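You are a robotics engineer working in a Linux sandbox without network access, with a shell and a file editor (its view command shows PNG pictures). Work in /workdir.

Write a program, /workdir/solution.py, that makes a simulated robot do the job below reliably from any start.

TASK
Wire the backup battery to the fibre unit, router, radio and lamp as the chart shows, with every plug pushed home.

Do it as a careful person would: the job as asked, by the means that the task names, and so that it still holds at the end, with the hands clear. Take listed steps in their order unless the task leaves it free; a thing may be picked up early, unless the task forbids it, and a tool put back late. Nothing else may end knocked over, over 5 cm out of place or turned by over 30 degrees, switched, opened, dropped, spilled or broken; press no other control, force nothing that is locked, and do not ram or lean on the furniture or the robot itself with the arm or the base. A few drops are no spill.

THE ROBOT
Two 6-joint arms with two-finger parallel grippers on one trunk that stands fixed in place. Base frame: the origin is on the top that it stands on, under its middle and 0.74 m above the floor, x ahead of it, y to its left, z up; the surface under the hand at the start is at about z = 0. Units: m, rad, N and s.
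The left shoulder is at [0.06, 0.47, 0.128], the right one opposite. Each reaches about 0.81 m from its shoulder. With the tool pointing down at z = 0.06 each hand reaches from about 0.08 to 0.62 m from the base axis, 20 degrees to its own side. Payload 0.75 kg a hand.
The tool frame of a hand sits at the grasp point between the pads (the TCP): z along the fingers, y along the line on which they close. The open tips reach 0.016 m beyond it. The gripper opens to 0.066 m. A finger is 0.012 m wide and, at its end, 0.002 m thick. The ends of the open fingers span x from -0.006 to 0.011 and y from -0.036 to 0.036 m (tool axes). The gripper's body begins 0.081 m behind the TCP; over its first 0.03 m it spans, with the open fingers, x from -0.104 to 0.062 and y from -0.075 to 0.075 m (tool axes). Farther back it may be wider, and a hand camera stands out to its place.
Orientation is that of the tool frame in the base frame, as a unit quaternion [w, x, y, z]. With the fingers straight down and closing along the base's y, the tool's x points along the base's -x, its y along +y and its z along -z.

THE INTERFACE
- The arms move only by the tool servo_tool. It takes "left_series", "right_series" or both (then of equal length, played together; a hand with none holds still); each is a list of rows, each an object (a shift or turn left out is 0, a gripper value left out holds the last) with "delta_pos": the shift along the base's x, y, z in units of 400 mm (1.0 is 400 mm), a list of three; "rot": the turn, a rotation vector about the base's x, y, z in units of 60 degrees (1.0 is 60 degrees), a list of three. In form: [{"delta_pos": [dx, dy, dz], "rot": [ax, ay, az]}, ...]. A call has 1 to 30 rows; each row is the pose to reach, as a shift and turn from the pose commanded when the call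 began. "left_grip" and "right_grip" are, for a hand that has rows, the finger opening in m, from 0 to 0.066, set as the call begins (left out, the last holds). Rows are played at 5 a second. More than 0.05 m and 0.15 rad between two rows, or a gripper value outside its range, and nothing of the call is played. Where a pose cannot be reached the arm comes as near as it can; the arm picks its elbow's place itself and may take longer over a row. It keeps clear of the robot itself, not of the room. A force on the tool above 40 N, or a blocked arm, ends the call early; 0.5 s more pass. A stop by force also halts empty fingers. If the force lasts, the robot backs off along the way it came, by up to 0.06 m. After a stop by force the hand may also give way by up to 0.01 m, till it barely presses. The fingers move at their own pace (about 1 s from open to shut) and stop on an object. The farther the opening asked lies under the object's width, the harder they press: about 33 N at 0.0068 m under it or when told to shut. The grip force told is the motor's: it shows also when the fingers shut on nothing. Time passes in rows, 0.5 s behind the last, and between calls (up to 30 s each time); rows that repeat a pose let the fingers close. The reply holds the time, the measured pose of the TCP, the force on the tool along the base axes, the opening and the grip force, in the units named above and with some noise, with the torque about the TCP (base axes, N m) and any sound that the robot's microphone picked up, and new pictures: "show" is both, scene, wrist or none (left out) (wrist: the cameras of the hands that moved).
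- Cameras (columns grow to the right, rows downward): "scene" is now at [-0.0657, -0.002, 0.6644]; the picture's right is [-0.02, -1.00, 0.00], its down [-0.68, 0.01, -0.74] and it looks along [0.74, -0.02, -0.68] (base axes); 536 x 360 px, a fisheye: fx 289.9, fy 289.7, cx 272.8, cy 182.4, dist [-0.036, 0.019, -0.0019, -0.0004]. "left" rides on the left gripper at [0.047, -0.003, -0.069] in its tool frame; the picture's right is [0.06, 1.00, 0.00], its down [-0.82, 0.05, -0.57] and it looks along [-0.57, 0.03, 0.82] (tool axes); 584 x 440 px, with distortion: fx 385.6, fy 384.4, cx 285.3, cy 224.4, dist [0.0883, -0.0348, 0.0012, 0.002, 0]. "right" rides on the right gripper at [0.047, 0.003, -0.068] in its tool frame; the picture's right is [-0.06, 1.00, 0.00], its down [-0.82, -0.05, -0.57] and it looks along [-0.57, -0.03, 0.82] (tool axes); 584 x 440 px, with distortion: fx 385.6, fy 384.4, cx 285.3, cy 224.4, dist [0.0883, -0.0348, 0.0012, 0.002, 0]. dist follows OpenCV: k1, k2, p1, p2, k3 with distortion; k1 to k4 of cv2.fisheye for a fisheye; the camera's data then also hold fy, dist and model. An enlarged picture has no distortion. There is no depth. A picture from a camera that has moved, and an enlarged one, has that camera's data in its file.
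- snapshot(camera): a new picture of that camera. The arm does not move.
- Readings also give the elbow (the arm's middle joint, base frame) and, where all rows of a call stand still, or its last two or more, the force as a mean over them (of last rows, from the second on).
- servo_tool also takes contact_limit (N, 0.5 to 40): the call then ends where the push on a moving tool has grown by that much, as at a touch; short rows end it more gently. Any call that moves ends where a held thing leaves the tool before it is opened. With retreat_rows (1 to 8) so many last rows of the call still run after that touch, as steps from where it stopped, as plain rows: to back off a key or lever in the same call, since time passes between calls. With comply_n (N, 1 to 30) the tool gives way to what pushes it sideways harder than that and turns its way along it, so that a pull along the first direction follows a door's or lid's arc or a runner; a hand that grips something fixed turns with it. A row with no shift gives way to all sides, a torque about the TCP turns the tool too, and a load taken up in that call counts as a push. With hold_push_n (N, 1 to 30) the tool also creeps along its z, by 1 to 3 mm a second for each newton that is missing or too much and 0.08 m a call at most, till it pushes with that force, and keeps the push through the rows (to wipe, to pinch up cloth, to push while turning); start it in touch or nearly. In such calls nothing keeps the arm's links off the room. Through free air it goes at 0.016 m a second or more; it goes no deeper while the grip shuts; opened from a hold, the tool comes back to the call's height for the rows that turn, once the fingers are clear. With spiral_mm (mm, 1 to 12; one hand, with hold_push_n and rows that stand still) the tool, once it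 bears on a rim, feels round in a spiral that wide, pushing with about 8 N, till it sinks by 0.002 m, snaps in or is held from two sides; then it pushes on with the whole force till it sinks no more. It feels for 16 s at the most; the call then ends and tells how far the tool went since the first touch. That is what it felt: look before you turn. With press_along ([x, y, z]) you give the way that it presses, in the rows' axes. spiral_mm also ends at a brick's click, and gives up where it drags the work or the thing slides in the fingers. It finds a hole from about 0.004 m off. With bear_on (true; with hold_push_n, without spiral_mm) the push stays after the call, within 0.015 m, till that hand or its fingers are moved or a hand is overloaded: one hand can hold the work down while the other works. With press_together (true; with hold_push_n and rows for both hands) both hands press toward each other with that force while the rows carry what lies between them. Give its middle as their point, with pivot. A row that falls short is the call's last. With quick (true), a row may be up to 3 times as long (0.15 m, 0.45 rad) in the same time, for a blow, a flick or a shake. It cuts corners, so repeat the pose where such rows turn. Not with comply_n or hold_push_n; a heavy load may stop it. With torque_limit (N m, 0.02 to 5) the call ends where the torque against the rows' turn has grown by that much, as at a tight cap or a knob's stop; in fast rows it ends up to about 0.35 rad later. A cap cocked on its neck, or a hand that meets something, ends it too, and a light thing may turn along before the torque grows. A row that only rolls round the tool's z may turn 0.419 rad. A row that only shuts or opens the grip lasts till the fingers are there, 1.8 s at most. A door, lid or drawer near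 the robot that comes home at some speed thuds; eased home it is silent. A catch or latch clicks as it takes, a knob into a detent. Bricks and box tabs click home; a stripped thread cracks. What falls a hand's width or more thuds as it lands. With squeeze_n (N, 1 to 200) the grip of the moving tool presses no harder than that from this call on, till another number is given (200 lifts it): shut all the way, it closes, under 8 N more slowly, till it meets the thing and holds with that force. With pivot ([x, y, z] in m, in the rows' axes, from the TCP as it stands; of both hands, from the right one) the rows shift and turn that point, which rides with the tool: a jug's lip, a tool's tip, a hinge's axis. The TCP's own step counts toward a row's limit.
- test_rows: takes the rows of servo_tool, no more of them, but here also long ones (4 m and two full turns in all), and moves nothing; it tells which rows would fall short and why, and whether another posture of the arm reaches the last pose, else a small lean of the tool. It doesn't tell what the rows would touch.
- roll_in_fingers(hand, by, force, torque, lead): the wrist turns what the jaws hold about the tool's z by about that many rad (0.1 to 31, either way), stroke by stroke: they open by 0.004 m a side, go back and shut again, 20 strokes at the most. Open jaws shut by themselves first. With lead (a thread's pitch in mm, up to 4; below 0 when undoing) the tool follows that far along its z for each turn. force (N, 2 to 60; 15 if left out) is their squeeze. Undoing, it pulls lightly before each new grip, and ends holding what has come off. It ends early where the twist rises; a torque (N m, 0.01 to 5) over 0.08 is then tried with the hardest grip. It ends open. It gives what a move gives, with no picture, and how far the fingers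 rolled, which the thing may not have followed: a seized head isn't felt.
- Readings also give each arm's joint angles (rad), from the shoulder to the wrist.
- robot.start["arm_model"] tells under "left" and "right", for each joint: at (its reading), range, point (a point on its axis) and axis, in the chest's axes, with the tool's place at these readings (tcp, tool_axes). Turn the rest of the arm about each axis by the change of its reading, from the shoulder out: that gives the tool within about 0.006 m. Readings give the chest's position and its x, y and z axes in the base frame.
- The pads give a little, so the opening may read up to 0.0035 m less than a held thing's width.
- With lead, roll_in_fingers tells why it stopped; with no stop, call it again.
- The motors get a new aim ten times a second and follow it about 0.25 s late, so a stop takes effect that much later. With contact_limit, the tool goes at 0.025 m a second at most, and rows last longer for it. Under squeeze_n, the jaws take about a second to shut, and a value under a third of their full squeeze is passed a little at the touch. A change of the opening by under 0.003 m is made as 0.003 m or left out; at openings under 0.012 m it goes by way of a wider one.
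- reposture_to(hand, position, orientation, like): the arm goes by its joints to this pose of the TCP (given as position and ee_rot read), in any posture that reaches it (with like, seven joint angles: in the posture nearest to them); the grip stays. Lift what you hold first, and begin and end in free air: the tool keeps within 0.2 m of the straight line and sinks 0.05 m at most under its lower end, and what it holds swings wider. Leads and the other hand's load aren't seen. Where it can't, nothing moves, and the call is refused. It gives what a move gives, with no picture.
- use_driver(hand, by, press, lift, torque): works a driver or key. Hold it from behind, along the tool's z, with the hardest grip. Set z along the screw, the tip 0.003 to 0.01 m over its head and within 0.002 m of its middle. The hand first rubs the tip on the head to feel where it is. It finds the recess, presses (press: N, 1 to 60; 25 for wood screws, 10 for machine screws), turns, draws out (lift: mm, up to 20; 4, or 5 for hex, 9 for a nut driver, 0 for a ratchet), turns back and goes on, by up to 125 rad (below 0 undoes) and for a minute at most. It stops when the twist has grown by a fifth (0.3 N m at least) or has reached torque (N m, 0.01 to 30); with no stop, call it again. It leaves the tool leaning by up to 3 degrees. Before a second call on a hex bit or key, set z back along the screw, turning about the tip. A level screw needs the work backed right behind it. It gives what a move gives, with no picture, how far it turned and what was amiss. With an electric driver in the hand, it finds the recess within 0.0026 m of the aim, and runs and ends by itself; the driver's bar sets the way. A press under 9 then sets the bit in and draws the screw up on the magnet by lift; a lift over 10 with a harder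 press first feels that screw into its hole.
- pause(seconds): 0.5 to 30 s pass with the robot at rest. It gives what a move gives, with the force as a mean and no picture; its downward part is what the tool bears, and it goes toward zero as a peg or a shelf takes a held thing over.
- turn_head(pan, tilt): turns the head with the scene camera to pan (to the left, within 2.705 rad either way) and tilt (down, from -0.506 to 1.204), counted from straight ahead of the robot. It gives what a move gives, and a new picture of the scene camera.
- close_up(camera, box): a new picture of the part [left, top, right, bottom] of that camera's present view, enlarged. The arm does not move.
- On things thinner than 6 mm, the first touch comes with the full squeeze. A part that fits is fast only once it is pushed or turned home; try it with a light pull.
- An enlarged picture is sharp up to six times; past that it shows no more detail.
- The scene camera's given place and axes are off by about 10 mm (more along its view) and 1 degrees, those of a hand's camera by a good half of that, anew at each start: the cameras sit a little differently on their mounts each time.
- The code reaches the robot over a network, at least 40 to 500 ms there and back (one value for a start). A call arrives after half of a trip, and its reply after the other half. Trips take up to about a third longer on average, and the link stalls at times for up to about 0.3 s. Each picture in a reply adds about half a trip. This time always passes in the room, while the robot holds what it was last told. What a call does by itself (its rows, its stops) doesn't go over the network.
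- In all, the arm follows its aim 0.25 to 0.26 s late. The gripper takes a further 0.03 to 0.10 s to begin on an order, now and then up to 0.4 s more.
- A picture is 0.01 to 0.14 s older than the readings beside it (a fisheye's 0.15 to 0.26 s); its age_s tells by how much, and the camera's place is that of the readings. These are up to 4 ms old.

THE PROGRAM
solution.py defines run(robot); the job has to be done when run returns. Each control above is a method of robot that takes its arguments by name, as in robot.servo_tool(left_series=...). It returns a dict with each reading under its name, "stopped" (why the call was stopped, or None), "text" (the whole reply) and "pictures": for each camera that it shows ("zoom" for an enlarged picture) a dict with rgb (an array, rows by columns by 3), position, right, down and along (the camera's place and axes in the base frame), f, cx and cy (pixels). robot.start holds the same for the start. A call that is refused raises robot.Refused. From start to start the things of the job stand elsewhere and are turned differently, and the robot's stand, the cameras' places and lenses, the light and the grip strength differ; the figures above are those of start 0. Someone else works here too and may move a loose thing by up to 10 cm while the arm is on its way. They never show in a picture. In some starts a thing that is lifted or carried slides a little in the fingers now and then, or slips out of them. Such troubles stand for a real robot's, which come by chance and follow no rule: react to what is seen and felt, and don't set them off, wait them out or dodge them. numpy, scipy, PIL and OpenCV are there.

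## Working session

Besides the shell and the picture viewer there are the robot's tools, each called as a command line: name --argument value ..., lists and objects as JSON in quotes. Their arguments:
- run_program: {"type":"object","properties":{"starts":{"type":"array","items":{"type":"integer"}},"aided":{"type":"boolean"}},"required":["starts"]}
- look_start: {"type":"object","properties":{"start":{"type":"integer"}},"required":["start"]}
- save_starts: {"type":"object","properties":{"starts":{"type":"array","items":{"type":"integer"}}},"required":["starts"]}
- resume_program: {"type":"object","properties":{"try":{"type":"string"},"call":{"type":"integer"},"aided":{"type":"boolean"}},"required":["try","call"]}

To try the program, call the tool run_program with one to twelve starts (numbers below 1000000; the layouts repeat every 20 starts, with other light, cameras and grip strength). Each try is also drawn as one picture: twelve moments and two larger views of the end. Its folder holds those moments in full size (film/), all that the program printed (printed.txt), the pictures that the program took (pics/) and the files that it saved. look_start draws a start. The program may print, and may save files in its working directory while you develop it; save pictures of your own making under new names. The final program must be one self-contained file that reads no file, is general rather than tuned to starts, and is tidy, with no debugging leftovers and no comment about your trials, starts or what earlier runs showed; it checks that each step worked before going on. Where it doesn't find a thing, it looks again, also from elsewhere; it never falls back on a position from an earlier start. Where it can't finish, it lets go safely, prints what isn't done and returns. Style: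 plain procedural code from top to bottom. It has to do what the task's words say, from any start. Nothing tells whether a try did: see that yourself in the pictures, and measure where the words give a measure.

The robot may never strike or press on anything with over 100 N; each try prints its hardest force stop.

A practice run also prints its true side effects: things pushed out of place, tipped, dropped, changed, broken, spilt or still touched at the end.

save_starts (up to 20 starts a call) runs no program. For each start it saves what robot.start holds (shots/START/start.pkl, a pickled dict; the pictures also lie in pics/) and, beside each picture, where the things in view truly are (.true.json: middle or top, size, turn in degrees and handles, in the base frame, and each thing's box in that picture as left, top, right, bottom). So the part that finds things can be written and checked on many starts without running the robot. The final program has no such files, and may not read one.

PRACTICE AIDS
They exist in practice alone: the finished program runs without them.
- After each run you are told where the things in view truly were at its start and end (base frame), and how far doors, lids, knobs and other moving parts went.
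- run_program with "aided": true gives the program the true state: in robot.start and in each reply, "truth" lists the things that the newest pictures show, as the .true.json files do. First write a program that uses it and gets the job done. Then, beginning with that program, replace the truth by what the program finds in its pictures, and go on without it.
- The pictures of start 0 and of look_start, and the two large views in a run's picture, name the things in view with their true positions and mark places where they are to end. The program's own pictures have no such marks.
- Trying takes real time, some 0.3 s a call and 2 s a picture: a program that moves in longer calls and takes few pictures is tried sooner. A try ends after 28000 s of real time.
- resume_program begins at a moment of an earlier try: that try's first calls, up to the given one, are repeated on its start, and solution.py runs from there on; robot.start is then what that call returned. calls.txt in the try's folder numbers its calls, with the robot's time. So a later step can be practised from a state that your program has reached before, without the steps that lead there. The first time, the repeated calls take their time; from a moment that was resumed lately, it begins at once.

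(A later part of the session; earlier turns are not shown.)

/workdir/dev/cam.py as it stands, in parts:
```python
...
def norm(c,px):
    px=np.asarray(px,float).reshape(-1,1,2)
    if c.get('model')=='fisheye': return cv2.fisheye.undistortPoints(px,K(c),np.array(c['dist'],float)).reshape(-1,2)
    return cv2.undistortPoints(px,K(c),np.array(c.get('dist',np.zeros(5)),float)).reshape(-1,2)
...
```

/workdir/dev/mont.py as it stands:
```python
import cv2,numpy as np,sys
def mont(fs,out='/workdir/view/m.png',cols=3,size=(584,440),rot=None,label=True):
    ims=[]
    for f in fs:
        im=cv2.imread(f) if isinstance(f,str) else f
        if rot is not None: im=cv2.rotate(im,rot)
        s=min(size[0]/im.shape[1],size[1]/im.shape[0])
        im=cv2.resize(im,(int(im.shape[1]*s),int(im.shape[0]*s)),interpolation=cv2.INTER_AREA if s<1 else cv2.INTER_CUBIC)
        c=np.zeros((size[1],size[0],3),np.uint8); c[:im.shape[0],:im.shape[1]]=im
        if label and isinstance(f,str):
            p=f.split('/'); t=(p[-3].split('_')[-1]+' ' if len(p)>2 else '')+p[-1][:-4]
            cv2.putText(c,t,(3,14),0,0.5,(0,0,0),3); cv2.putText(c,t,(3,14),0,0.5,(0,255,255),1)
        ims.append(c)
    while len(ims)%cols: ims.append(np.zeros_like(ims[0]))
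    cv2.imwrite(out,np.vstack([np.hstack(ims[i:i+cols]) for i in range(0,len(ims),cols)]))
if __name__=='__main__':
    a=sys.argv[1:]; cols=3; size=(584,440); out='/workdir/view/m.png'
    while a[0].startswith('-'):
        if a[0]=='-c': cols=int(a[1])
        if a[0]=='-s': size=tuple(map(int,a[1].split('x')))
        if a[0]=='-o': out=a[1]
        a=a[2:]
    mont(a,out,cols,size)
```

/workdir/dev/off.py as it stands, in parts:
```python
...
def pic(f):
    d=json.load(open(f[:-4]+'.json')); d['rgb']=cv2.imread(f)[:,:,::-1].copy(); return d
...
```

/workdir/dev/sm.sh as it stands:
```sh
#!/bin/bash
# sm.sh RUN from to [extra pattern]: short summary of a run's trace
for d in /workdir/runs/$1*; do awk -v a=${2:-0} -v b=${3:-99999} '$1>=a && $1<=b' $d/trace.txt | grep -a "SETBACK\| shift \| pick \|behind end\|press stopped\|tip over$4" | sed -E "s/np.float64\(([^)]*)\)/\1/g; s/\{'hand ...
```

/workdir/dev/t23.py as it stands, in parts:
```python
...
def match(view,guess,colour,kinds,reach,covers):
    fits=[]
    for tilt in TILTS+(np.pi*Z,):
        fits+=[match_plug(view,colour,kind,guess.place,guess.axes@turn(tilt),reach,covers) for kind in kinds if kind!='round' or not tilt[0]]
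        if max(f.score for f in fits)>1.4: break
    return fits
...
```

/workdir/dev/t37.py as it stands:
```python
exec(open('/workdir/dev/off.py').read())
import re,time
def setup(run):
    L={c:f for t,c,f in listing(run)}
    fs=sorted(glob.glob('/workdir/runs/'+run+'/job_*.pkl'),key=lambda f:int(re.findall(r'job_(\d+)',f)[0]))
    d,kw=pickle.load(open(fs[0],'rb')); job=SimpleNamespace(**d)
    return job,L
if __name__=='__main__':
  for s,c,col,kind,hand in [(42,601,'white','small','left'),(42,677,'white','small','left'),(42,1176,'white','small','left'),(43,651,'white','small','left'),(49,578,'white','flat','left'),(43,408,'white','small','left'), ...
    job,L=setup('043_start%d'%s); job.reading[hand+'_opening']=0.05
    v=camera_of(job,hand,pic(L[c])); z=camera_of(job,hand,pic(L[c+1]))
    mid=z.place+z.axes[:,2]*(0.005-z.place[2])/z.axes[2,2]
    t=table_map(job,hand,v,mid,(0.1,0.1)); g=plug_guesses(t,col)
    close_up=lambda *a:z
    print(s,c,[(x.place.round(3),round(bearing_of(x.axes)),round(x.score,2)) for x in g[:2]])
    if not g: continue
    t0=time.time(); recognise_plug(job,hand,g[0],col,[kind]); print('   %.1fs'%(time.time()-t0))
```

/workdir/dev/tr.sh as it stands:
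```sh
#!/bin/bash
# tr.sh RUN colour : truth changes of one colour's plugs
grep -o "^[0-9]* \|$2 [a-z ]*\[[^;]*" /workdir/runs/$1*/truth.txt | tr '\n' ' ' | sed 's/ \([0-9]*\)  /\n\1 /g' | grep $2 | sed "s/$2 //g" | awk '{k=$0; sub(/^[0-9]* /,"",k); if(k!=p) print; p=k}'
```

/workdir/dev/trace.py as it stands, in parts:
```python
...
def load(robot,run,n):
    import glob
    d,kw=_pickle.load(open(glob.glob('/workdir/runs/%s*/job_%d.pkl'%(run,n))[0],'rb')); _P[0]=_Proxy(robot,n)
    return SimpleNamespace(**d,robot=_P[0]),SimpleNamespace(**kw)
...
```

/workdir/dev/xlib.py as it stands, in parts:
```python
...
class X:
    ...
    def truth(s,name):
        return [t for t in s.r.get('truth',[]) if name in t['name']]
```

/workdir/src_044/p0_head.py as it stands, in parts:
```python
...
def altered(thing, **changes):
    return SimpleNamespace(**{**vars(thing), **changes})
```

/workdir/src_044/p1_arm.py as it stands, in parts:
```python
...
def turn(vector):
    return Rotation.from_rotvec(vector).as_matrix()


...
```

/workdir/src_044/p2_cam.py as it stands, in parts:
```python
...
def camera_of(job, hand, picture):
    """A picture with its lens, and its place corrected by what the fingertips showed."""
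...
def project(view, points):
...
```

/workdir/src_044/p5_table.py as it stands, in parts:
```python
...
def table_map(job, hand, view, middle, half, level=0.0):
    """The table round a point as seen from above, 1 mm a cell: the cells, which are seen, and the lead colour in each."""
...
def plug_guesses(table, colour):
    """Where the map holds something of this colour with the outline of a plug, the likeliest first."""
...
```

View /workdir/view/m.png

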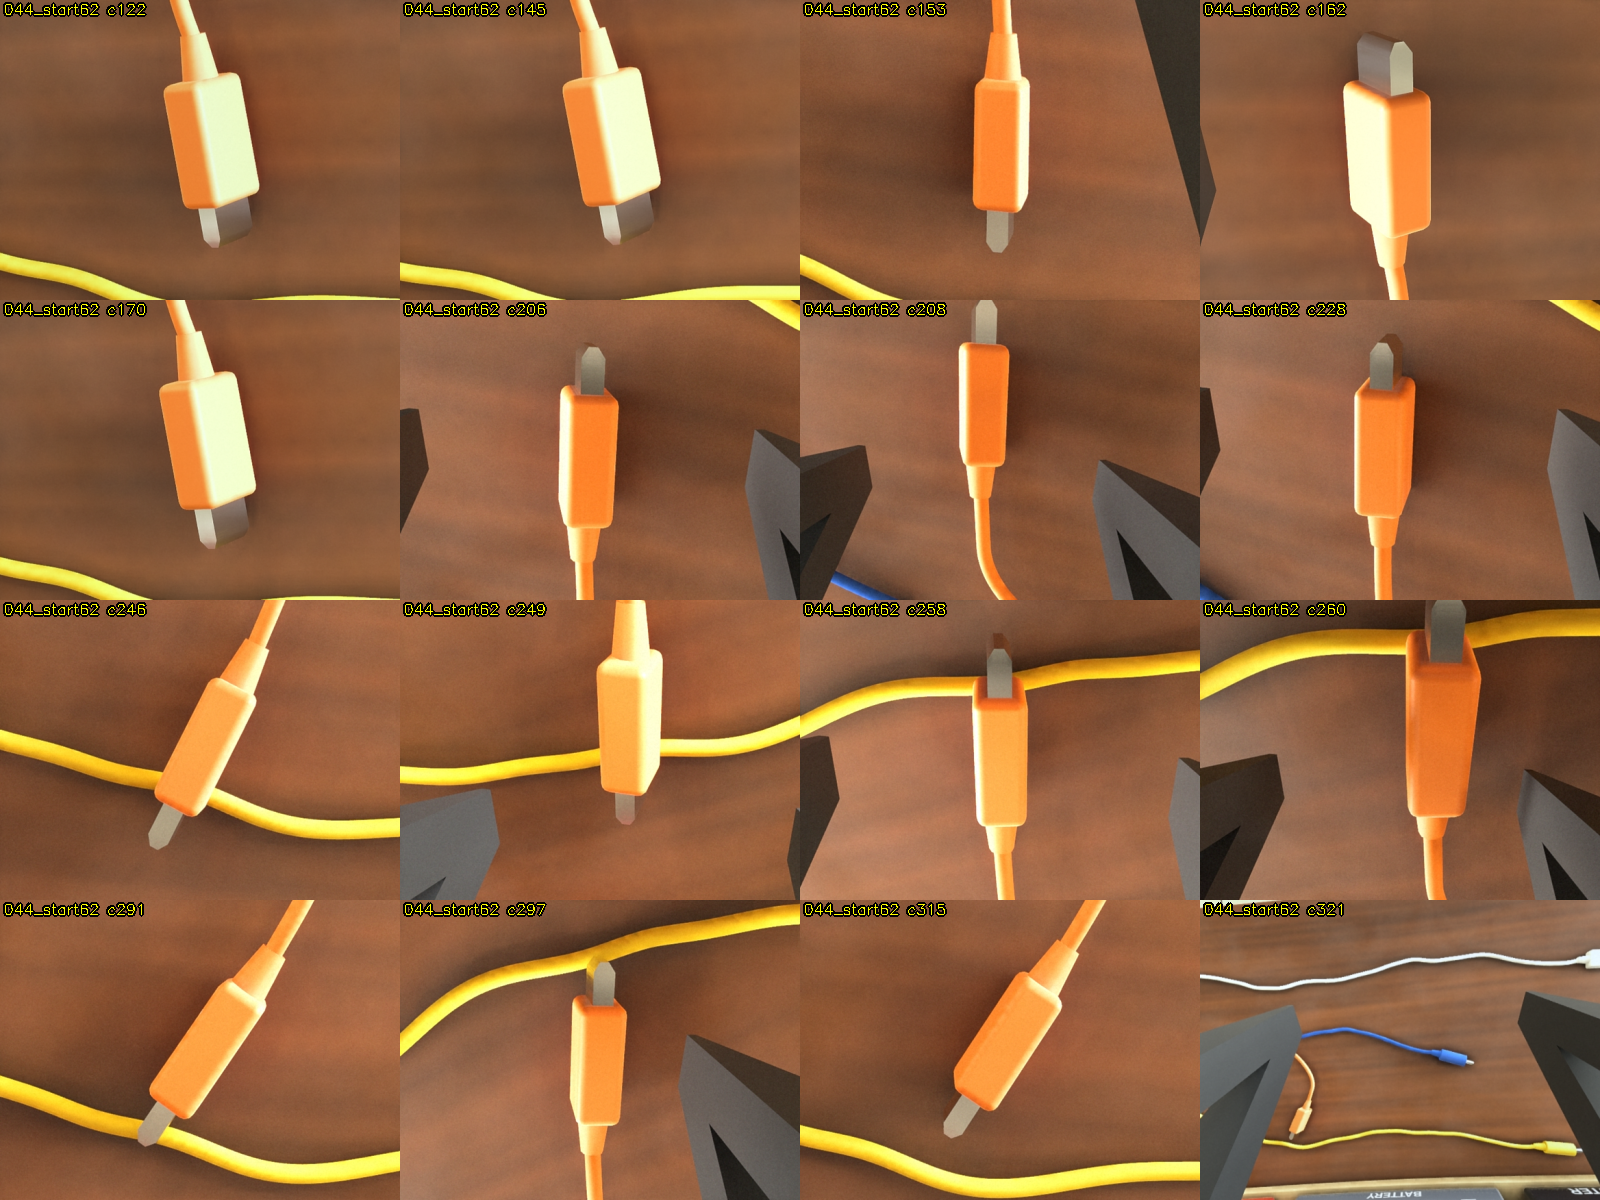

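```bash
cd /workdir && for s in 60 66 65; do echo "== $s"; bash dev/tr.sh 044_start$s orange | cut -c1-120 | head -22; bash dev/sm.sh 044_start$s 0 330 | head -24; done
```

```text
== 60
1  flat [0.377, -0.128, 0.005] y148 t90 h11 round [0.499, 0.335, 0.006] y-14 t90 h13
2 flat [0.377, -0.128, 0.005] y148 t90 h11 round [0.499, 0.335, 0.006] y-14 t90 h13
53 flat [0.377, -0.128, 0.005] y148 t90 h11 round [0.499, 0.335, 0.006] y-13 t90 h13
54 flat [0.377, -0.128, 0.005] y148 t90 h11 round [0.5, 0.335, 0.044] y-13 t90 h13
55 flat [0.414, 0.116, 0.005] y171 t90 h11 round [0.518, 0.578, 0.113] y-13 t90 h12
56 flat [0.414, 0.115, 0.005] y172 t90 h11 round [0.518, 0.575, 0.057] y-13 t90 h13
57 flat [0.414, 0.115, 0.005] y173 t90 h11 round [0.508, 0.493, 0.044] y100 t91 h13
58 flat [0.414, 0.115, 0.005] y173 t90 h11 round [0.414, 0.475, 0.025] y100 t91 h14
59 flat [0.413, 0.116, 0.005] y174 t90 h11 round [0.412, 0.474, 0.007] y100 t91 h14
60 flat [0.413, 0.116, 0.005] y174 t90 h11 round [0.412, 0.475, 0.006] y103 t90 h15
85 flat [0.416, 0.114, 0.039] y173 t90 h10 round [0.412, 0.476, 0.006] y103 t90 h15
86 flat [0.53, 0.276, 0.054] y125 t90 h10 round [0.413, 0.474, 0.006] y103 t90 h13
87 flat [0.405, 0.192, 0.02] y126 t90 h11 round [0.413, 0.475, 0.006] y103 t90 h13
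88 flat [0.405, 0.192, 0.005] y125 t90 h11 round [0.413, 0.475, 0.006] y103 t90 h13
89 flat [0.412, 0.196, 0.011] y133 t66 h29 round [0.413, 0.475, 0.006] y103 t90 h13
119 flat [0.413, 0.195, 0.012] y139 t69 h30 round [0.412, 0.476, 0.006] y103 t90 h15
120 flat [0.414, 0.195, 0.046] y139 t69 h30 round [0.412, 0.476, 0.006] y103 t90 h16
121 flat [0.458, 0.208, 0.084] y18 t78 h21 round [0.413, 0.486, 0.006] y85 t90 h18
122 flat [0.469, 0.219, 0.061] y-29 t67 h27 round [0.415, 0.488, 0.006] y77 t90 h18
123 flat [0.395, 0.091, 0.027] y-29 t68 h28 round [0.47, 0.455, 0.006] y172 t90 h16
124 flat [0.394, 0.091, 0.014] y-30 t67 h28 round [0.469, 0.455, 0.006] y172 t91 h17
125 flat [0.388, 0.082, 0.01] y0 t90 h20 round [0.468, 0.454, 0.007] y170 t94 h20
44 shift [0.505 0.324 0.013] 75.56 to [0.413 0.475 0.006] -170 l f0 p0 r0
47 pick orange round l f0 p0 r0 [0.502 0.333 0.007] 76.32 0.000 [0 0] [0 0]
69 pick orange flat l f180 p18 r0 [0.414 0.111 0.006] -95.56 -0.005 [50 0] [25 0]
69 SETBACK the orange plug cannot be taken this way
74 shift [0.414 0.111 0.006] -95.56 to [0.398 0.182 0.005] -145 l f0 p0 r0
78 pick orange flat l f0 p0 r0 [0.413 0.107 0.006] -96.05 0.008 [47 0] [30 0]
104 pick orange flat l f180 p18 r0 [0.414 0.189 0.012] 44.95 0.000 [0 0] [0 0]
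104 SETBACK the orange plug cannot be taken this way
109 shift [0.414 0.189 0.012] 44.95 to [0.398 0.093 0.005] -120 l f180 p10 r0
113 pick orange flat l f180 p-10 r-10 [0.412 0.188 0.010] 44.58 -0.009 [0 0] [0 0]
132 shift [0.37 0.038 0.010] 151.1 to [0.428 -0.042 0.005] -95 r f0 p-10 r10
139 pick orange flat r f0 p-30 r-10 [0.367 0.047 0.001] 152.2 -0.009 [1 0] [1 0]
146 tip over [0.488 -0.117 0.005] 120 0 -1
165 shift [0.500 -0.126 0.011] 121.7 to [0.398 0.063 0.005] -145 r f0 p10 r-10
172 pick orange flat r f0 p0 r0 [0.494 -0.126 0.006] 121.5 -0.009 [0 1] [0 0]
223 pick orange flat l f180 p18 r-8 [0.417 0.031 0.009] -145.1 -0.005 [9 0] [9 0]
223 SETBACK the orange plug cannot be taken this way
228 shift [0.417 0.031 0.009] -145.1 to [0.398 0.093 0.005] -120 l f0 p-10 r0
232 pick orange flat l f0 p0 r10 [0.413 0.029 0.012] -146.5 0.004 [2 0] [2 0]
252 pick orange flat l f180 p18 r17 [0.418 0.094 0.008] -119 -0.005 [0 0] [0 0]
305 shift [0.484 0.244 0.015] 37.97 to [0.428 0.337 0.006] -145 l f0 p0 r0
308 pick orange round l f0 p0 r0 [0.482 0.248 0.007] 39.52 0.004 [0 5] [0 0]
314 SETBACK the fingers missed the orange plug
322 shift [0.487 0.241 0.013] 38.25 to [0.428 0.337 0.006] -120 l f180 p0 r0
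== 66
1  flat [0.444, -0.105, 0.005] y-173 t90 h11 round [0.384, 0.382, 0.006] y7 t90 h13
2 flat [0.444, -0.105, 0.005] y-173 t90 h11 round [0.384, 0.382, 0.006] y7 t90 h13
54 flat [0.444, -0.105, 0.005] y-173 t90 h11 round [0.386, 0.382, 0.006] y7 t90 h13
55 flat [0.443, -0.104, 0.005] y-173 t90 h11 round [0.385, 0.382, 0.043] y7 t90 h14
56 flat [0.437, 0.162, 0.005] y178 t90 h11 round [0.517, 0.634, 0.107] y6 t90 h13
57 flat [0.437, 0.162, 0.005] y179 t90 h11 round [0.517, 0.634, 0.053] y6 t91 h13
58 flat [0.437, 0.165, 0.005] y171 t90 h11 round [0.469, 0.538, 0.032] y100 t92 h16
59 flat [0.437, 0.165, 0.005] y171 t90 h11 round [0.416, 0.529, 0.02] y100 t91 h15
60 flat [0.437, 0.165, 0.005] y171 t90 h11 round [0.413, 0.527, 0.006] y100 t90 h13
61 flat [0.437, 0.165, 0.005] y171 t90 h11 round [0.412, 0.531, 0.006] y103 t90 h13
105 flat [0.439, 0.164, 0.005] y172 t90 h11 round [0.412, 0.531, 0.006] y103 t90 h13
106 flat [0.439, 0.163, 0.041] y172 t90 h10 round [0.412, 0.532, 0.006] y104 t90 h15
107 flat [0.413, 0.273, 0.076] y47 t94 h15 round [0.399, 0.585, 0.006] y64 t90 h17
108 flat [0.411, 0.317, 0.054] y-4 t88 h15 round [0.402, 0.585, 0.006] y53 t90 h17
109 flat [0.399, 0.168, 0.018] y-4 t89 h15 round [0.428, 0.521, 0.006] y25 t90 h15
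110 flat [0.398, 0.168, 0.007] y-4 t89 h14 round [0.427, 0.521, 0.006] y25 t90 h13
111 flat [0.394, 0.168, 0.006] y21 t90 h12 round [0.427, 0.521, 0.006] y25 t90 h13
112 flat [0.382, 0.155, 0.006] y39 t90 h11 round [0.427, 0.521, 0.006] y25 t90 h13
114 flat [0.382, 0.155, 0.005] y39 t90 h11 round [0.427, 0.521, 0.006] y26 t90 h13
129 flat [0.386, 0.158, 0.005] y39 t90 h11 round [0.427, 0.521, 0.006] y27 t90 h13
130 flat [0.38, 0.155, 0.037] y39 t90 h11 round [0.428, 0.522, 0.006] y27 t90 h15
131 flat [0.512, 0.244, 0.07] y117 t85 h17 round [0.447, 0.545, 0.006] y168 t90 h15
45 shift [0.387 0.381 0.009] 97.09 to [0.412 0.529 0.006] -170 l f0 p0 r0
48 pick orange round l f0 p0 r10 [0.385 0.383 0.009] 96.47 0.000 [0 0] [0 0]
70 pick orange flat l f180 p18 r0 [0.437 0.164 0.007] 81.44 -0.005 [0 0] [0 0]
70 SETBACK the orange plug cannot be taken this way
75 shift [0.437 0.164 0.007] 81.44 to [0.397 0.163 0.005] -145 l f0 p0 r0
79 pick orange flat l f0 p0 r0 [0.437 0.163 0.007] -98.51 0.008 [0 0] [0 0]
79 SETBACK the orange plug cannot be taken this way
85 shift [0.437 0.163 0.007] -98.51 to [0.397 0.163 0.005] -120 l f0 p-10 r0
89 pick orange flat l f0 p0 r0 [0.438 0.160 0.007] 81.53 -0.009 [0 0] [0 0]
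89 SETBACK the orange plug cannot be taken this way
95 shift [0.438 0.160 0.007] 81.53 to [0.397 0.163 0.005] -95 l f180 p0 r10
99 pick orange flat l f180 p0 r0 [0.438 0.161 0.007] 81.53 0.004 [0 0] [0 0]
119 shift [0.384 0.152 0.008] 129.7 to [0.397 0.163 0.005] -145 l f0 p0 r0
123 pick orange flat l f0 p-10 r10 [0.381 0.153 0.005] 130.2 0.004 [0 0] [0 0]
143 shift [0.408 0.161 0.011] 175.5 to [0.412 0.103 0.005] -120 l f0 p0 r0
147 pick orange flat l f0 p0 r0 [0.410 0.162 -0.000] 175.4 0.004 [0 0] [0 0]
154 tip over [0.457 0.193 0.005] 90 -30 -1
167 shift [0.459 0.186 0.012] 134.8 to [0.412 0.103 0.005] -95 l f0 p0 r0
171 pick orange flat l f0 p0 r0 [0.456 0.187 0.011] 134.9 0.004 [0 0] [0 0]
192 pick orange flat l f180 p18 r-7 [0.413 0.109 0.011] -99.76 -0.005 [0 0] [0 0]
209 SETBACK the orange plug sits badly in the fingers
218 shift [0.410 0.091 0.019] -173.3 to [0.412 0.101 0.005] -145 l f0 p0 r0
222 pick orange flat l f0 p-10 r0 [0.409 0.090 0.015] -171.4 -0.005 [0 0] [0 0]
241 shift [0.401 0.110 0.014] -116.8 to [0.427 0.116 0.005] -120 l f0 p0 r0
== 65
1  flat [0.332, -0.239, 0.005] y176 t90 h11 round [0.361, 0.251, 0.006] y10 t90 h13
2 flat [0.332, -0.239, 0.005] y176 t90 h11 round [0.361, 0.251, 0.006] y10 t90 h13
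53 flat [0.332, -0.239, 0.005] y176 t90 h11 round [0.36, 0.251, 0.006] y10 t90 h13
54 flat [0.333, -0.236, 0.005] y174 t90 h11 round [0.372, 0.252, 0.037] y10 t90 h13
55 flat [0.358, 0.087, 0.006] y155 t88 h12 round [0.513, 0.529, 0.11] y10 t90 h13
56 flat [0.358, 0.087, 0.006] y155 t88 h12 round [0.513, 0.528, 0.055] y10 t90 h12
57 flat [0.355, 0.093, 0.006] y157 t87 h12 round [0.455, 0.428, 0.027] y103 t71 h30
58 flat [0.355, 0.093, 0.006] y157 t87 h12 round [0.415, 0.421, 0.018] y104 t71 h30
59 flat [0.355, 0.093, 0.006] y157 t87 h12 round [0.417, 0.421, 0.007] y99 t87 h18
60 flat [0.355, 0.093, 0.006] y157 t87 h12 round [0.419, 0.426, 0.006] y125 t90 h13
61 flat [0.355, 0.093, 0.006] y157 t88 h12 round [0.416, 0.445, 0.006] y118 t90 h13
62 flat [0.355, 0.093, 0.006] y157 t87 h12 round [0.416, 0.446, 0.006] y118 t90 h13
78 flat [0.355, 0.093, 0.006] y158 t87 h12 round [0.416, 0.446, 0.006] y118 t90 h13
79 flat [0.349, 0.095, 0.006] y157 t89 h11 round [0.416, 0.446, 0.006] y118 t90 h13
80 flat [0.348, 0.096, 0.006] y155 t87 h12 round [0.416, 0.446, 0.006] y118 t90 h13
98 flat [0.348, 0.095, 0.006] y157 t90 h12 round [0.416, 0.446, 0.006] y118 t90 h13
99 flat [0.367, 0.095, 0.035] y156 t89 h14 round [0.413, 0.489, 0.006] y97 t90 h13
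100 flat [0.513, 0.27, 0.047] y148 t85 h15 round [0.401, 0.527, 0.006] y121 t90 h13
101 flat [0.438, 0.139, 0.012] y148 t86 h15 round [0.429, 0.552, -0.068] y86 t23 h50
102 flat [0.439, 0.139, 0.005] y148 t90 h11 round [0.47, 0.557, -0.074] y61 t5 h49
103 flat [0.439, 0.14, 0.006] y155 t88 h12 round [0.453, 0.558, -0.074] y70 t7 h50
104 flat [0.439, 0.14, 0.006] y155 t88 h12 round [0.451, 0.558, -0.074] y71 t8 h49
44 shift [0.364 0.243 0.006] 101.7 to [0.413 0.421 0.006] -170 l f0 p0 r0
47 pick orange round l f0 p-20 r20 [0.361 0.251 0.008] 102 0.000 [0 0] [0 0]
69 shift [0.356 0.083 0.008] -110.6 to [0.458 0.146 0.005] -145 l f0 p0 r0
73 pick orange flat l f0 p0 r-20 [0.355 0.090 0.008] -109.6 0.004 [2 0] [0 0]
79 SETBACK the fingers missed the orange plug
88 shift [0.350 0.086 0.008] -113.4 to [0.443 0.146 0.005] -120 l f0 p0 r0
92 pick orange flat l f0 p-10 r-20 [0.347 0.094 0.005] -114.2 -0.009 [45 0] [7 0]
112 pick orange flat l f180 p10 r0 [0.439 0.140 0.009] -112.6 -0.005 [0 3] [0 0]
152 press stopped 17 : the arm was blocked (hand on something o
174 press stopped 17 : the arm was blocked; the commanded pose 
174  behind end [9.038 -2.04 0.388] [-4.7 3.8 -1.3]
186 shift [0.458 0.412 0.008] 120.5 to [0.428 0.273 0.006] -145 l f0 p0 r0
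190 pick orange round l f0 p0 r0 [0.453 0.417 0.007] 120.6 0.008 [0 0] [0 0]
210 pick orange round l f180 p18 r0 [0.437 0.280 0.006] -139.3 -0.005 [0 0] [0 0]
261 shift [0.472 0.251 0.006] 95.21 to [0.413 0.341 0.005] -170 l f0 p0 r0
265 pick white small l f0 p0 r0 [0.470 0.256 0.007] 95.6 0.008 [0 0] [0 0]
291 shift [0.503 -0.036 0.011] -107.1 to [0.458 -0.114 0.005] 145 r f0 p0 r0
295 pick white flat r f0 p20 r0 [0.497 -0.036 0.003] -103.6 0.008 [0 0] [0 0]
316 pick white flat r f180 p12 r0 [0.459 -0.117 0.005] 146 -0.005 [0 0] [0 0]
```

```bash
cd /workdir && cat dev/t39.py dev/t40.py dev/trace.py dev/pv.py; nproc; head -c 900 runs/044_start66/truth.txt
```

```text
exec(open('/workdir/dev/t37.py').read().replace("__main__","x"))
# replay of all first near looks
out=[]
def trace(*a): out.append(a)
res=[]
for s in range(40,50):
    if s==44: continue
    run='043_start%d'%s; job,L=setup(run); T=open('/workdir/runs/'+run+'/trace.txt').read().split('\n')
    S={'left':[],'right':[]}
    for l in T:
        m=re.match(r'\d+ \d+ socket (.*?) [\d.]+ \[(.*?)\]',l)
        if m: p=np.array(m[2].split(),float); S['left' if p[1]>0.03 else 'right'].append(p[2]-0.042)
    rec={int(l.split()[0]):l for l in T if ' recognise ' in l}; looks={int(l.split()[0]) for l in T if ' look ' in l}
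    prev=None
    for c in sorted(rec):
        m=re.match(r'(\d+) \d+ recognise (\w+) (\w+) (\S+) (\S+) lead \S+ \[(.*?)\] bearing (\S+)',rec[c])
        if c-1 in L and c-1 not in looks and 'zoom' not in L[c-1] and prev:
            hand=L[c-1].split('_')[-1][:-4]; job.reading[hand+'_opening']=0.05
            v=camera_of(job,hand,pic(L[c-1])); z=camera_of(job,hand,pic(L[c])); close_up=lambda *a:z
            pl=SimpleNamespace(place=np.array(prev[6].split(),float),axes=turn(Z*np.radians(float(prev[7]))))
            facing=v.tool[1][:,0]@pl.axes[:,0]<0
            t=table_map(job,hand,v,pl.place,(0.06,0.06),np.median(S[hand]) if facing else 0)
            g=[altered(x,axes=pl.axes) for x in plug_guesses(t,m[2]) if abs(x.axes[:,0]@pl.axes[:,0])>0.8]
            r=recognise_plug(job,hand,g[0],m[2],[m[3]]) if g else None
            new=(out[-1][3],out[-1][4]) if g else (0,0)
            res.append((s,c,m[2],m[3],float(m[5]),new[1],r is not None))
            if r is None or new[1]<float(m[5])-0.1 or new[1]>float(m[5])+0.1 or abs(wrap(bearing_of(r.axes)-float(m[7])))>30:
                print(s,c,m[2],m[3],'old %s %s b%s'%(m[4],m[5],m[7]),'new %.2f %.2f'%new, 'b%.0f'%bearing_of(r.axes) if r else None,'far b',prev[7],len(g))
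        prev=m
print(len(res),np.mean([r[4] for r in res]),np.mean([r[5] for r in res]),np.mean([r[6] for r in res]))
exec(open('/workdir/dev/t37.py').read().replace("__main__","x"))
R={}
for s in range(40,50):
    if s==44: continue
    run='043_start%d'%s; job,L=setup(run); T=open('/workdir/runs/'+run+'/trace.txt').read().split('\n')
    n=0
    for l in T:
        m=re.match(r"\d+ \d+ pick (\w+) (\w+) \{'hand': '(\w+)'",l)
        if m: col,kind,hand=m.groups(); n=0
        m=re.match(r'(\d+) \d+ held (\S+) \[(.*?)\] \[.*?\] \[(.*?)\]',l)
        if m and n<3:
            n+=1; c=int(m[1]); v=camera_of(job,hand,pic(L[c]))
            ax=turn(np.radians(np.array(m[4].split(),float)))@np.diag([-1,1,-1.])
            pl=SimpleNamespace(colour=col,kind=kind,place=placed(np.array(m[3].split(),float)/1000,*v.tool),axes=v.tool[1]@ax)
            a=box(np.linspace(0.017, 0.028, 12), [0.0], [0.0])
            R.setdefault((col,kind,n),[]).append('%.1f'%(own_colour(v,pl,a)-own_colour(v,pl,-a))+('*' if s==43 and 405<c<550 else ''))
for k in sorted(R): print(k,' '.join(R[k]))

import pickle as _pickle, copy as _copy
class _Proxy:
    def __init__(self,robot,first=0):
        self._r=robot; self.start=robot.start; self.Refused=robot.Refused; self.n=first; self.t=robot.start.get('time_s',0); self.job=None; self.log=[]
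    def __getattr__(self,k):
        f=getattr(self._r,k)
        def call(**kw):
            self.n+=1; r=f(**kw); self.t=r.get('time_s',self.t)
            if r.get('truth'):
                with open('truth.txt','a') as g: g.write('%d '%self.n+'; '.join('%s %s y%d t%d h%d'%(t['name'].replace(' plug',''),t['centre'],t['yaw'],t['tilt'],1000*(t['foot_top_z'][1]-t['foot_top_z'][0])) for t in r['truth'] if 'plug' in t['name'])+'\n')
            return r
        return call
_P=[None]
def _fmt(a):
    if isinstance(a,(float,np.floating)): return '%.4g'%a if abs(a)>=0.1 else '%.3f'%a
    if isinstance(a,(np.ndarray,list,tuple)): return '['+' '.join(_fmt(b) for b in a)+']'
    return str(a)
def trace(*a):
    p=_P[0]
    with open('trace.txt','a') as f: f.write('%d %.0f '%(p.n,p.t)+' '.join(_fmt(b) for b in a)+'\n')
def trace_state(job,**kw):
    d={k:v for k,v in vars(job).items() if k not in('robot','reading','lens')}; d['reading']={k:v for k,v in job.reading.items() if k!='pictures'}
    d['lens']={h:SimpleNamespace(**{**vars(v),'rgb':np.zeros((440,584,0)),'smooth':None}) for h,v in job.lens.items()}
    _pickle.dump((d,kw),open('job_%d.pkl'%_P[0].n,'wb'))
def trace_servo(job,hand):
    r=job.reading
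    with open('servo.txt','a') as f: f.write(' '.join('%.5f'%v for v in np.r_[_P[0].n,SIDE[hand],bool(r['stopped']),job.aim[hand],joints_now(job,hand),r[hand+'_contact_force'],r[hand+'_moment'],job.way[hand],job.trim[hand]])+'\n')
_new_job=new_job
def new_job(robot):
    _P[0]=_Proxy(robot); return _new_job(_P[0])
def load(robot,run,n):
    import glob
    d,kw=_pickle.load(open(glob.glob('/workdir/runs/%s*/job_%d.pkl'%(run,n))[0],'rb')); _P[0]=_Proxy(robot,n)
    return SimpleNamespace(**d,robot=_P[0]),SimpleNamespace(**kw)
_attempt=attempt
def attempt(job,step,*a,tries):
    if _P[0].t>LIMIT and step is not park: return False
    return _attempt(job,step,*a,tries=tries)
LIMIT=2600
# pv.py RUN [-c n] [-s WxH] t0:t1 ... | t ...   -> montage of the program's pictures by robot time
import sys,glob,os,cv2,numpy as np
sys.path.insert(0,'/workdir/dev')
from mont import mont
def listing(run):
    d=glob.glob('/workdir/runs/%s*'%run)[0]
    fs=sorted([f for f in glob.glob(d+'/pics/*.png') if not os.path.basename(f).startswith('000_')],key=lambda f:int(os.path.basename(f).split('_')[0]))
    calls=[l.split() for l in open(d+'/calls.txt') if l.split()[-1] in('snapshot','close_up')]
    return [(float(c[1]),int(c[0]),f) for c,f in zip(calls[-len(fs):],fs)]
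if __name__=='__main__':
    a=sys.argv[1:]; L=listing(a[0]); a=a[1:]; cols=4; size=(438,330)
    while a[0].startswith('-'):
        if a[0]=='-c': cols=int(a[1])
        if a[0]=='-s': size=tuple(map(int,a[1].split('x')))
        a=a[2:]
    sel=[]
    for x in a:
        if ':' in x:
            p=[float(v) for v in x.split(':')]; sel+=[l for l in L if p[0]<=l[0]<=p[1]][::int(p[2]) if len(p)>2 else 1]
        else: sel.append(min(L,key=lambda l:abs(l[0]-float(x))))
    ims=[]
    for t,c,f in sel:
        im=cv2.resize(cv2.imread(f),size,interpolation=cv2.INTER_AREA); s='%.1f c%d %s'%(t,c,os.path.basename(f)[:-4])
        cv2.putText(im,s,(3,14),0,0.5,(0,0,0),3); cv2.putText(im,s,(3,14),0,0.5,(0,255,255),1); ims.append(im)
    if os.path.exists('/workdir/view/m.png'): os.remove('/workdir/view/m.png')
    mont(ims,cols=cols,size=size)
2
1 yellow round [0.417, 0.222, 0.007] y-1 t88 h15; yellow round [0.364, -0.267, 0.006] y174 t90 h13; blue round [0.494, 0.196, 0.006] y-6 t90 h12; blue round [0.442, -0.293, 0.006] y174 t90 h13; white flat [0.565, -0.159, 0.005] y-176 t90 h11; white small flat [0.536, 0.33, 0.005] y4 t90 h11; orange flat [0.444, -0.105, 0.005] y-173 t90 h11; orange round [0.384, 0.382, 0.006] y7 t90 h13
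2 yellow round [0.417, 0.222, 0.007] y-1 t88 h15; yellow round [0.364, -0.267, 0.006] y174 t90 h13; blue round [0.494, 0.196, 0.006] y-6 t90 h12; blue round [0.442, -0.293, 0.006] y174 t90 h13; white flat [0.565, -0.159, 0.005] y-176 t90 h11; white small flat [0.536, 0.33, 0.005] y4 t90 h11; orange flat [0.444, -0.105, 0.005] y-173 t90 h11; orange round [0.384, 0.382, 0.006] y7 t90 h13
3 yellow round [0.417, 0.222, 0.007] y-1 t88 h15; yellow round [0.364, -0.267, 0.006] y174 t90 h13; blue round [0.494, 0.1
```

```bash
cd /workdir && cat src/p4_room.py src/p6_board.py
```

```text
# ---------------------------------------------------------------- keeping clear of the things on the board

# Boxes in the board's frame (its origin lies under the middle of the battery's face): x from, y from, x to, y to, top.
OBSTACLES = np.array([[-0.13, -0.106, 0.0, 0.106, 0.108],      # battery
                      [-0.074, -0.062, -0.056, 0.062, 0.149],  # its handle
                      [-0.06, 0.13, 0.0, 0.27, 0.106],         # radio
                      [-0.047, 0.236, -0.043, 0.252, 0.15],    # its aerial
                      [-0.047, 0.229, -0.043, 0.24, 0.19],
                      [-0.046, 0.229, -0.046, 0.229, 0.23],
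                      [-0.09, 0.305, -0.005, 0.387, 0.153],    # lamp
                      [-0.09, -0.39, 0.0, 0.39, 0.070],        # router, fibre unit and the lamp's foot
                      [-0.095, -0.275, -0.075, -0.15, 0.162],  # the router's aerials
                      *([-0.3, -0.202, -0.09 - 0.36 * top, 0.21, top]  # the chart, which leans back
                        for top in np.linspace(0.16, 0.41, 14))])
HAND = np.concatenate([box((-0.015, 0.017), (-0.035, 0.035), [-0.025]),
                       box((-0.022, 0.03), (-0.05, 0.0, 0.05), [-0.06]),
                       box((-0.03, 0.005, 0.04), np.linspace(-0.075, 0.075, 9), (-0.081, -0.11)),
                       box((-0.04, -0.055, -0.07, -0.085), (-0.022, 0.0, 0.022), [-0.099]),
                       box([-0.104], (-0.022, 0.0, 0.022), (-0.11, -0.13)),
                       box([0.065], (-0.022, 0.022), (-0.065, -0.1))])


def clearance(job, hand, place, axes):
    """How far hand and arm keep off the table and the things on the board, beyond the room that errors need."""
    arm = arm_points(job, hand, place, axes)
    points = np.r_[(placed(HAND, place, job.tilt[hand].T @ axes) - job.board.place) @ job.board.axes, arm]
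    room = np.r_[0.002 + 0.06 * np.linalg.norm(HAND, axis=1), np.full(len(arm), ARM_RADIUS)]
    beyond = np.maximum(points[:, None] - OBSTACLES[:, 2:], 0)
    beyond[..., :2] = np.maximum(beyond[..., :2], OBSTACLES[:, :2] - points[:, None, :2])
    return np.min(np.minimum(np.linalg.norm(beyond, axis=2).min(1), points[:, 2]) - room)


def feasible(job, hand, place, axes, slack=0.0):
    """Whether the hand can take this pose, with so much reach and half as much room to spare."""
    return reachable(hand, place, axes, slack, 0.06 + 5 * slack) and clearance(job, hand, place, axes) > slack / 2


def travel(job, hand, place, axes, grip=None, heights=(0.10, 0.14, 0.18, 0.22), pace=0.035):
    """Go up, across and down to a pose, no higher than it takes to keep clear; the other arm makes way first."""
    if job.busy not in (None, hand):
        park(job, job.busy)
    job.busy = hand
    start, start_axes = tool_pose(job, hand)
    for height in heights:
        poses = [(np.r_[start[:2], max(start[2], height)], start_axes), (np.r_[place[:2], max(place[2], height)], axes),
                 (place, axes)]
        path = [forward(hand, joints)[:2] for joints in joint_path(job, hand, poses[:2], 0.02)]
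        if all(clearance(job, hand, *pose) > 0 for pose in path if pose[0][2] > height - 0.005):
            break
    move(job, hand, *poses, pace=pace, grip=grip)


def park_pose(hand):
    return np.array([0.42, 0.46 * SIDE[hand], 0.22]), hand_axes(100 * SIDE[hand])


def park(job, hand):
    job.busy = hand
    travel(job, hand, *park_pose(hand), heights=(0.14, 0.18, 0.22))
    take_command(job, hand, *park_pose(hand))
    job.trim[hand], job.busy = np.zeros(6), None


# ---------------------------------------------------------------- the board and its sockets

# Each socket's kind, its distance to the left of the battery's middle, and how much nearer its plate's glare makes it look.
SOCKETS = {'9 V': ('round', -0.075, 0.0011), '12 V': ('round', -0.025, 0.0011),
           'USB A': ('flat', 0.025, 0.0), 'USB B': ('flat', 0.075, 0.0),
           'router': ('round', -0.202, 0.0009), 'fibre unit': ('round', -0.346, 0.0),
           'radio': ('small', 0.198, 0.0002), 'lamp': ('round', 0.346, 0.0008)}
PORTS = tuple(SOCKETS)[:4]
SOCKET_HEIGHT = 0.042
INWARDS = np.diag([-1.0, -1.0, 1.0])


def match_ports(view, face):
    """How well and where a row of dark holes in light plates lies on the upright plane at this distance."""
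    ys, zs = np.arange(-0.30, 0.26, 0.001), np.arange(0.01, 0.075, 0.001)
    cells = np.stack(np.meshgrid([face], ys, zs, indexing='ij'), -1)[0]
    light = sample(view.smooth.min(2), project(view, cells))
    scores = []
    for kind, across, _ in (SOCKETS[port] for port in PORTS):
        wide = round((KINDS[kind].plate[0] + KINDS[kind].hole[0]) * 250)
        rim = np.min([np.roll(light, step, (0, 1)) for step in ((wide, 0), (-wide, 0), (0, 5), (0, -5))], axis=0)
        spot = cv2.dilate(np.clip((rim - light) / (rim + 20), 0, 1), np.ones((3, 3)))
        scores.append(np.roll(spot, -round(across * 1000), 0))
    total = np.sort(scores, axis=0)[:3].mean(0)
    return total.max(), cells[np.unravel_index(total.argmax(), total.shape)]


def find_board(job):
    """Find the battery's ports; the devices stand in a row with them."""
    for hand, stand, towards in (('left', 0.13, 0.0), ('right', -0.13, -0.03), ('left', 0.17, 0.07), ('right', -0.17, -0.1)):
        travel(job, hand, *aim_camera(job, hand, np.array([0.47, stand, 0.21]), (0.30, towards, 0.04), 15 * SIDE[hand]),
               grip=0.066)
        view = snapshot(job, hand)
        score, place = max((match_ports(view, face) for face in np.arange(0.23, 0.385, 0.005)), key=lambda match: match[0])
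        parts = [(corners - Y * SOCKETS[port][1], mix) for port in PORTS for corners, mix in socket_parts(SOCKETS[port][0])]
        covers = [placed(corners, *view.tool) for corners in fingers(opening(job, hand))]
        fit = fit_shape(view, parts, place, INWARDS, [0.01] * 3 + [0.05] * 3, 15, covers, (4, 3, 2, 2))
        trace('board', score, place, fit.share, fit.place)
        if score > 0.25 and fit.share > 0.7:
            job.board = SimpleNamespace(place=fit.place * [1, 1, 0], axes=np.eye(3))
            return
    raise Setback('the battery is not in sight')


def tool_for(place, axes, held):
    """The tool pose that puts what it holds, given in the tool's frame, at this pose."""
    tool_axes = axes @ held.axes.T
    return place - tool_axes @ held.place, tool_axes


def plug_before(socket, gap):
    """The pose of a plug whose tip is this far in front of the socket."""
    return socket.place - socket.axes[:, 0] * (gap + KINDS[socket.kind].length + BODY / 2), socket.axes


def find_hole(view, socket, reach):
    """How clearly and where, near a socket's place, a dark hole lies in a light plate."""
    size = np.array(KINDS[socket.kind].hole)
    steps = np.arange(-reach, reach, 0.0004)
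    shifts = np.stack(np.meshgrid([0.0], steps, steps), -1).reshape(-1, 1, 3)
    hole, plate = (sample(view.smooth.min(2), project(view, placed(shifts + section(0, ring, ring[1] / 2), socket.place, socket.axes)))
                   for ring in (0.55 * size, size + 0.0045))
    light = np.percentile(plate, 20, axis=1)
    scores = (light - hole.max(1)) / (light + 20)
    return scores.max(), placed(shifts[scores > scores.max() - 0.05].mean(0)[0], socket.place, socket.axes)


def fit_socket(view, socket, reach, covers):
    """Find a socket whose hole is in full view."""
    score, place = find_hole(view, socket, reach)
    parts = socket_parts(socket.kind)
    _, place = slide_shape(view, parts, place, socket.axes, 0.0015, 40, np.linspace(-reach, reach, 13), covers)
    fit = fit_shape(view, parts, place, socket.axes, [reach / 3] * 3 + [0.06] * 3, 10, covers, (6, 4, 3, 2, 2))
    trace(' hole', score)
    fit.share *= score > 0.4
    return fit


def look_at_socket(job, socket, reach):
    """Stand the empty hand in front of a socket, as it will hold the plug; gives the hand and the socket's fit."""
    hand = 'left' if socket.place[1] > 0.03 else 'right'
    axes = hand_axes(10 * SIDE[hand], 12)
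    place = socket.place + [0.06, 0, 0.03]
    travel(job, hand, place, axes, grip=0.045, heights=(0.07, 0.1, 0.14, 0.18))
    view = close_up(job, hand, placed(box((-0.03, 0), *[(-0.016 - reach, 0.016 + reach)] * 2), socket.place, socket.axes))
    if view is None:
        raise Setback('the socket of the %s is out of view' % socket.name)
    return hand, fit_socket(view, socket, reach, [placed(corners, *view.tool) for corners in fingers(opening(job, hand))])


def find_sockets(job):
    """Look at each socket from near by, and lay the board's frame along them."""
    job.sockets, fits = {}, {}
    for name in ('radio', 'lamp', 'USB B', 'USB A', '12 V', '9 V', 'router', 'fibre unit'):
        kind, across, _ = SOCKETS[name]
        socket = SimpleNamespace(name=name, kind=kind, axes=job.board.axes @ INWARDS, across=across, filled=False,
                                 place=placed([0, across, SOCKET_HEIGHT], job.board.place, job.board.axes))
        for reach in (0.016, 0.024):
            hand, fit = look_at_socket(job, socket, reach)
            trace('socket', name, fit.share, fit.place, np.degrees(turn_vector(fit.axes @ INWARDS)))
            if fit.share > 0.6:
                break
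        else:
            raise Setback('the socket of the %s is not in sight' % name)
        socket.place = fit.place
        job.sockets[name] = socket
        fits.setdefault(hand, []).append(fit)
        offsets = np.array([known.across for known in job.sockets.values()])
        places = np.array([known.place for known in job.sockets.values()])
        spread = offsets - offsets.mean()
        job.board.axes = turn(-Z * (spread @ places[:, 0]) / (spread @ spread + 0.005))
        job.board.place = (places.mean(0) - job.board.axes[:, 1] * offsets.mean()) * [1, 1, 0]
        # The sockets are level and of one height, so the slant and height at which a hand sees them tell its errors.
        for hand, seen in fits.items():
            job.tilt[hand] = turn(np.median([turn_vector(fit.axes @ INWARDS @ job.board.axes.T) for fit in seen], axis=0))
            job.level[hand] = np.median([fit.place[2] for fit in seen]) - SOCKET_HEIGHT


def calibrate_cameras(job):
    for hand in HANDS:
        for across in (0.40, 0.30, 0.22, 0.35):
            travel(job, hand, *aim_camera(job, hand, np.array([0.48, across * SIDE[hand], 0.28]),
                                          (0.46, across * SIDE[hand], 0), 20 * SIDE[hand]), grip=0.04, heights=(0.2,))
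            set_grip(job, hand, 0.04)
            view = close_up(job, hand, placed(box((-0.015, 0.02), (-0.042, 0.042), [0.016]), *tool_pose(job, hand)))
            if calibrate_camera(job, hand, view):
                break
        else:
            raise Setback('the %s fingertips are not in sight' % hand)
```

```bash
cd /workdir && cat > dev/t41.py <<'EOF'
# builds the data set of all looks at plugs, with guesses and truth
exec(open('/workdir/dev/t37.py').read().replace("__main__","x"))
import os
def trace(*a): pass
def truths(run):
    out={}
    for l in open('/workdir/runs/%s/truth.txt'%run):
        c=int(l.split()[0]); out[c]=[(m[0],m[1].split()[0],np.array(eval(m[2])),int(m[3]),int(m[4]),int(m[5])) for m in re.findall(r'(yellow|blue|white|orange) ([a-z ]*) (\[.*?\]) y(-?\d+) t(\d+) h(\d+)',l)]
    return out
D=[]
for run in sys.argv[2:]:
    if not os.path.exists('/workdir/runs/'+run+'/trace.txt'): continue
    job,L=setup(run); T=open('/workdir/runs/'+run+'/trace.txt').read().split('\n'); TR=truths(run)
    S={'left':[],'right':[]}
    prev=None; look=None
    for i,l in enumerate(T):
        m=re.match(r'\d+ \d+ socket (.*?) [\d.]+ \[(.*?)\]',l)
        if m: p=np.array(m[2].split(),float); S['left' if p[1]>0.03 else 'right'].append(p[2]-0.042)
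        m=re.match(r'(\d+) \d+ look (\w+) (\S+)',l)
        if m: look=(int(m[1]),m[2],float(m[3]))
        m=re.match(r'(\d+) \d+ recognise (\w+) (\w+) (\S+) (\S+) lead \S+ \[(.*?)\] bearing (\S+)',l)
        if not m: continue
        c=int(m[1]); col=m[2]; cs=max(k for k in L if k<c and 'zoom' not in L[k]); hand=L[cs].split('_')[-1][:-4]
        far=look and cs==look[0]
        job.reading[hand+'_opening']=0.066 if far else 0.05
        z=camera_of(job,hand,pic(L[c])); v=camera_of(job,hand,pic(L[cs])); reach=0.006; level=0.0
        res=SimpleNamespace(place=np.array(m[6].split(),float),axes=turn(Z*np.radians(float(m[7]))),score=float(m[4]),share=float(m[5]),kind=m[3])
        if far:
            g=plug_guesses(table_map(job,hand,v,(job.board.place[0]+0.165,look[2]),(0.16,0.18)),col)
            if not g: continue
            g=min(g,key=lambda g:np.linalg.norm(project(z,g.place)-project(z,res.place))); kinds={'orange':['flat','round'],'white':['flat','small']}.get(col,['round']); typ='far'
            if res.share>0.5: prev=res
        else:
            kinds=[m[3]]; facing=v.tool[1][:,0]@prev.axes[:,0]<0; level=np.median(S[hand]) if facing else 0
            if c==cs+1:
                g=[altered(x,axes=prev.axes) for x in plug_guesses(table_map(job,hand,v,prev.place,(0.06,0.06),level),col) if abs(x.axes[:,0]@prev.axes[:,0])>0.8]
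                g,reach=(g[0],0.006) if g else (prev,0.012); typ='near'; first=res
            elif c==cs+2 and np.linalg.norm(z.place-v.place)<0.002: g,reach,typ=prev,0.012,'again'; first=res
            else: g,typ=first,'close'
        tr=[t for k in sorted(TR) if k<=c for t in TR[k] if t[0]==col and k>=cs]
        t=min(tr[::-1],key=lambda t:np.linalg.norm(t[2][:2]-g.place[:2])) if tr else None
        if t and np.linalg.norm(t[2][:2]-g.place[:2])>0.045: t=None
        D.append(dict(run=run,c=c,file=L[c],hand=hand,col=col,kinds=kinds,guess=SimpleNamespace(place=g.place,axes=g.axes,score=getattr(g,'score',0)),reach=reach,typ=typ,truth=t,old=res,level=level))
    print(run,len(D),flush=True)
pickle.dump(D,open(sys.argv[1],'wb'))
EOF
(python3 dev/t41.py dev/looks43.pkl $(ls runs | grep "^043_") > /tmp/a.txt 2>&1 &  python3 dev/t41.py dev/looks44.pkl $(ls runs | grep "^044_") > /tmp/b.txt 2>&1; wait); tail -n 3 /tmp/a.txt /tmp/b.txt
```

```text
==> /tmp/a.txt <==
    z=camera_of(job,hand,pic(L[c])); v=camera_of(job,hand,pic(L[cs])); reach=0.006; level=0.0
                             ~^^^
KeyError: 371

==> /tmp/b.txt <==
044_start67 595
044_start68 658
044_start69 722
```

```bash
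cd /workdir && python3 dev/t41.py dev/looks43.pkl $(ls runs | grep "^043_" | grep -v start44) | tail -1; cat > dev/t42.py <<'EOF'
exec(open('/workdir/dev/t37.py').read().replace("__main__","x"))
D=pickle.load(open('dev/looks43.pkl','rb'))+pickle.load(open('dev/looks44.pkl','rb'))
from collections import Counter
print(Counter((d['typ'],d['truth'] is not None) for d in D))
for typ in('far','near','close'):
  for lv in (0,1):
    z=[(d['old'].place[2]-d['truth'][2][2]-d['level'])*1000 for d in D if d['typ']==typ and d['truth'] and d['old'].share>0.9 and (d['level']!=0)==lv]
    if z: print(typ,lv,len(z),np.percentile(z,[0,2,10,50,90,98,100]))
print(Counter((d['truth'][1],d['truth'][5]//3*3) for d in D if d['truth'] and d['truth'][1]!='round'))
EOF
python3 dev/t42.py
```

```text
043_start49 716
Counter({('near', True): 509, ('far', True): 498, ('close', True): 390, ('again', True): 36, ('far', False): 5})
far 0 398 [-33.   -12.06  -4.     1.     6.     8.    13.  ]
near 0 178 [-12.    -5.92  -1.     1.     3.     7.    14.  ]
near 1 201 [-64.  -62.   -3.5  -0.5   1.5   4.    6. ]
close 0 172 [-8.   -2.58  0.    1.    3.    7.58 13.  ]
close 1 152 [-8.   -4.49 -3.   -0.5   1.45  3.49  5.  ]
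Counter({('small', 9): 155, ('flat', 9): 136, ('flat', 18): 132, ('flat', 12): 64, ('small', 12): 49, ('flat', 15): 37, ('small', 15): 37, ('flat', 33): 17, ('small', 21): 12, ('flat', 21): 11, ('flat', 30): 10, ('small', 18): 9, ('flat', 27): 9, ('small', 24): 6, ('small', 33): 5, ('flat', 42): 4, ('small', 36): 3, ('small', 30): 3, ('flat', 36): 3})
```

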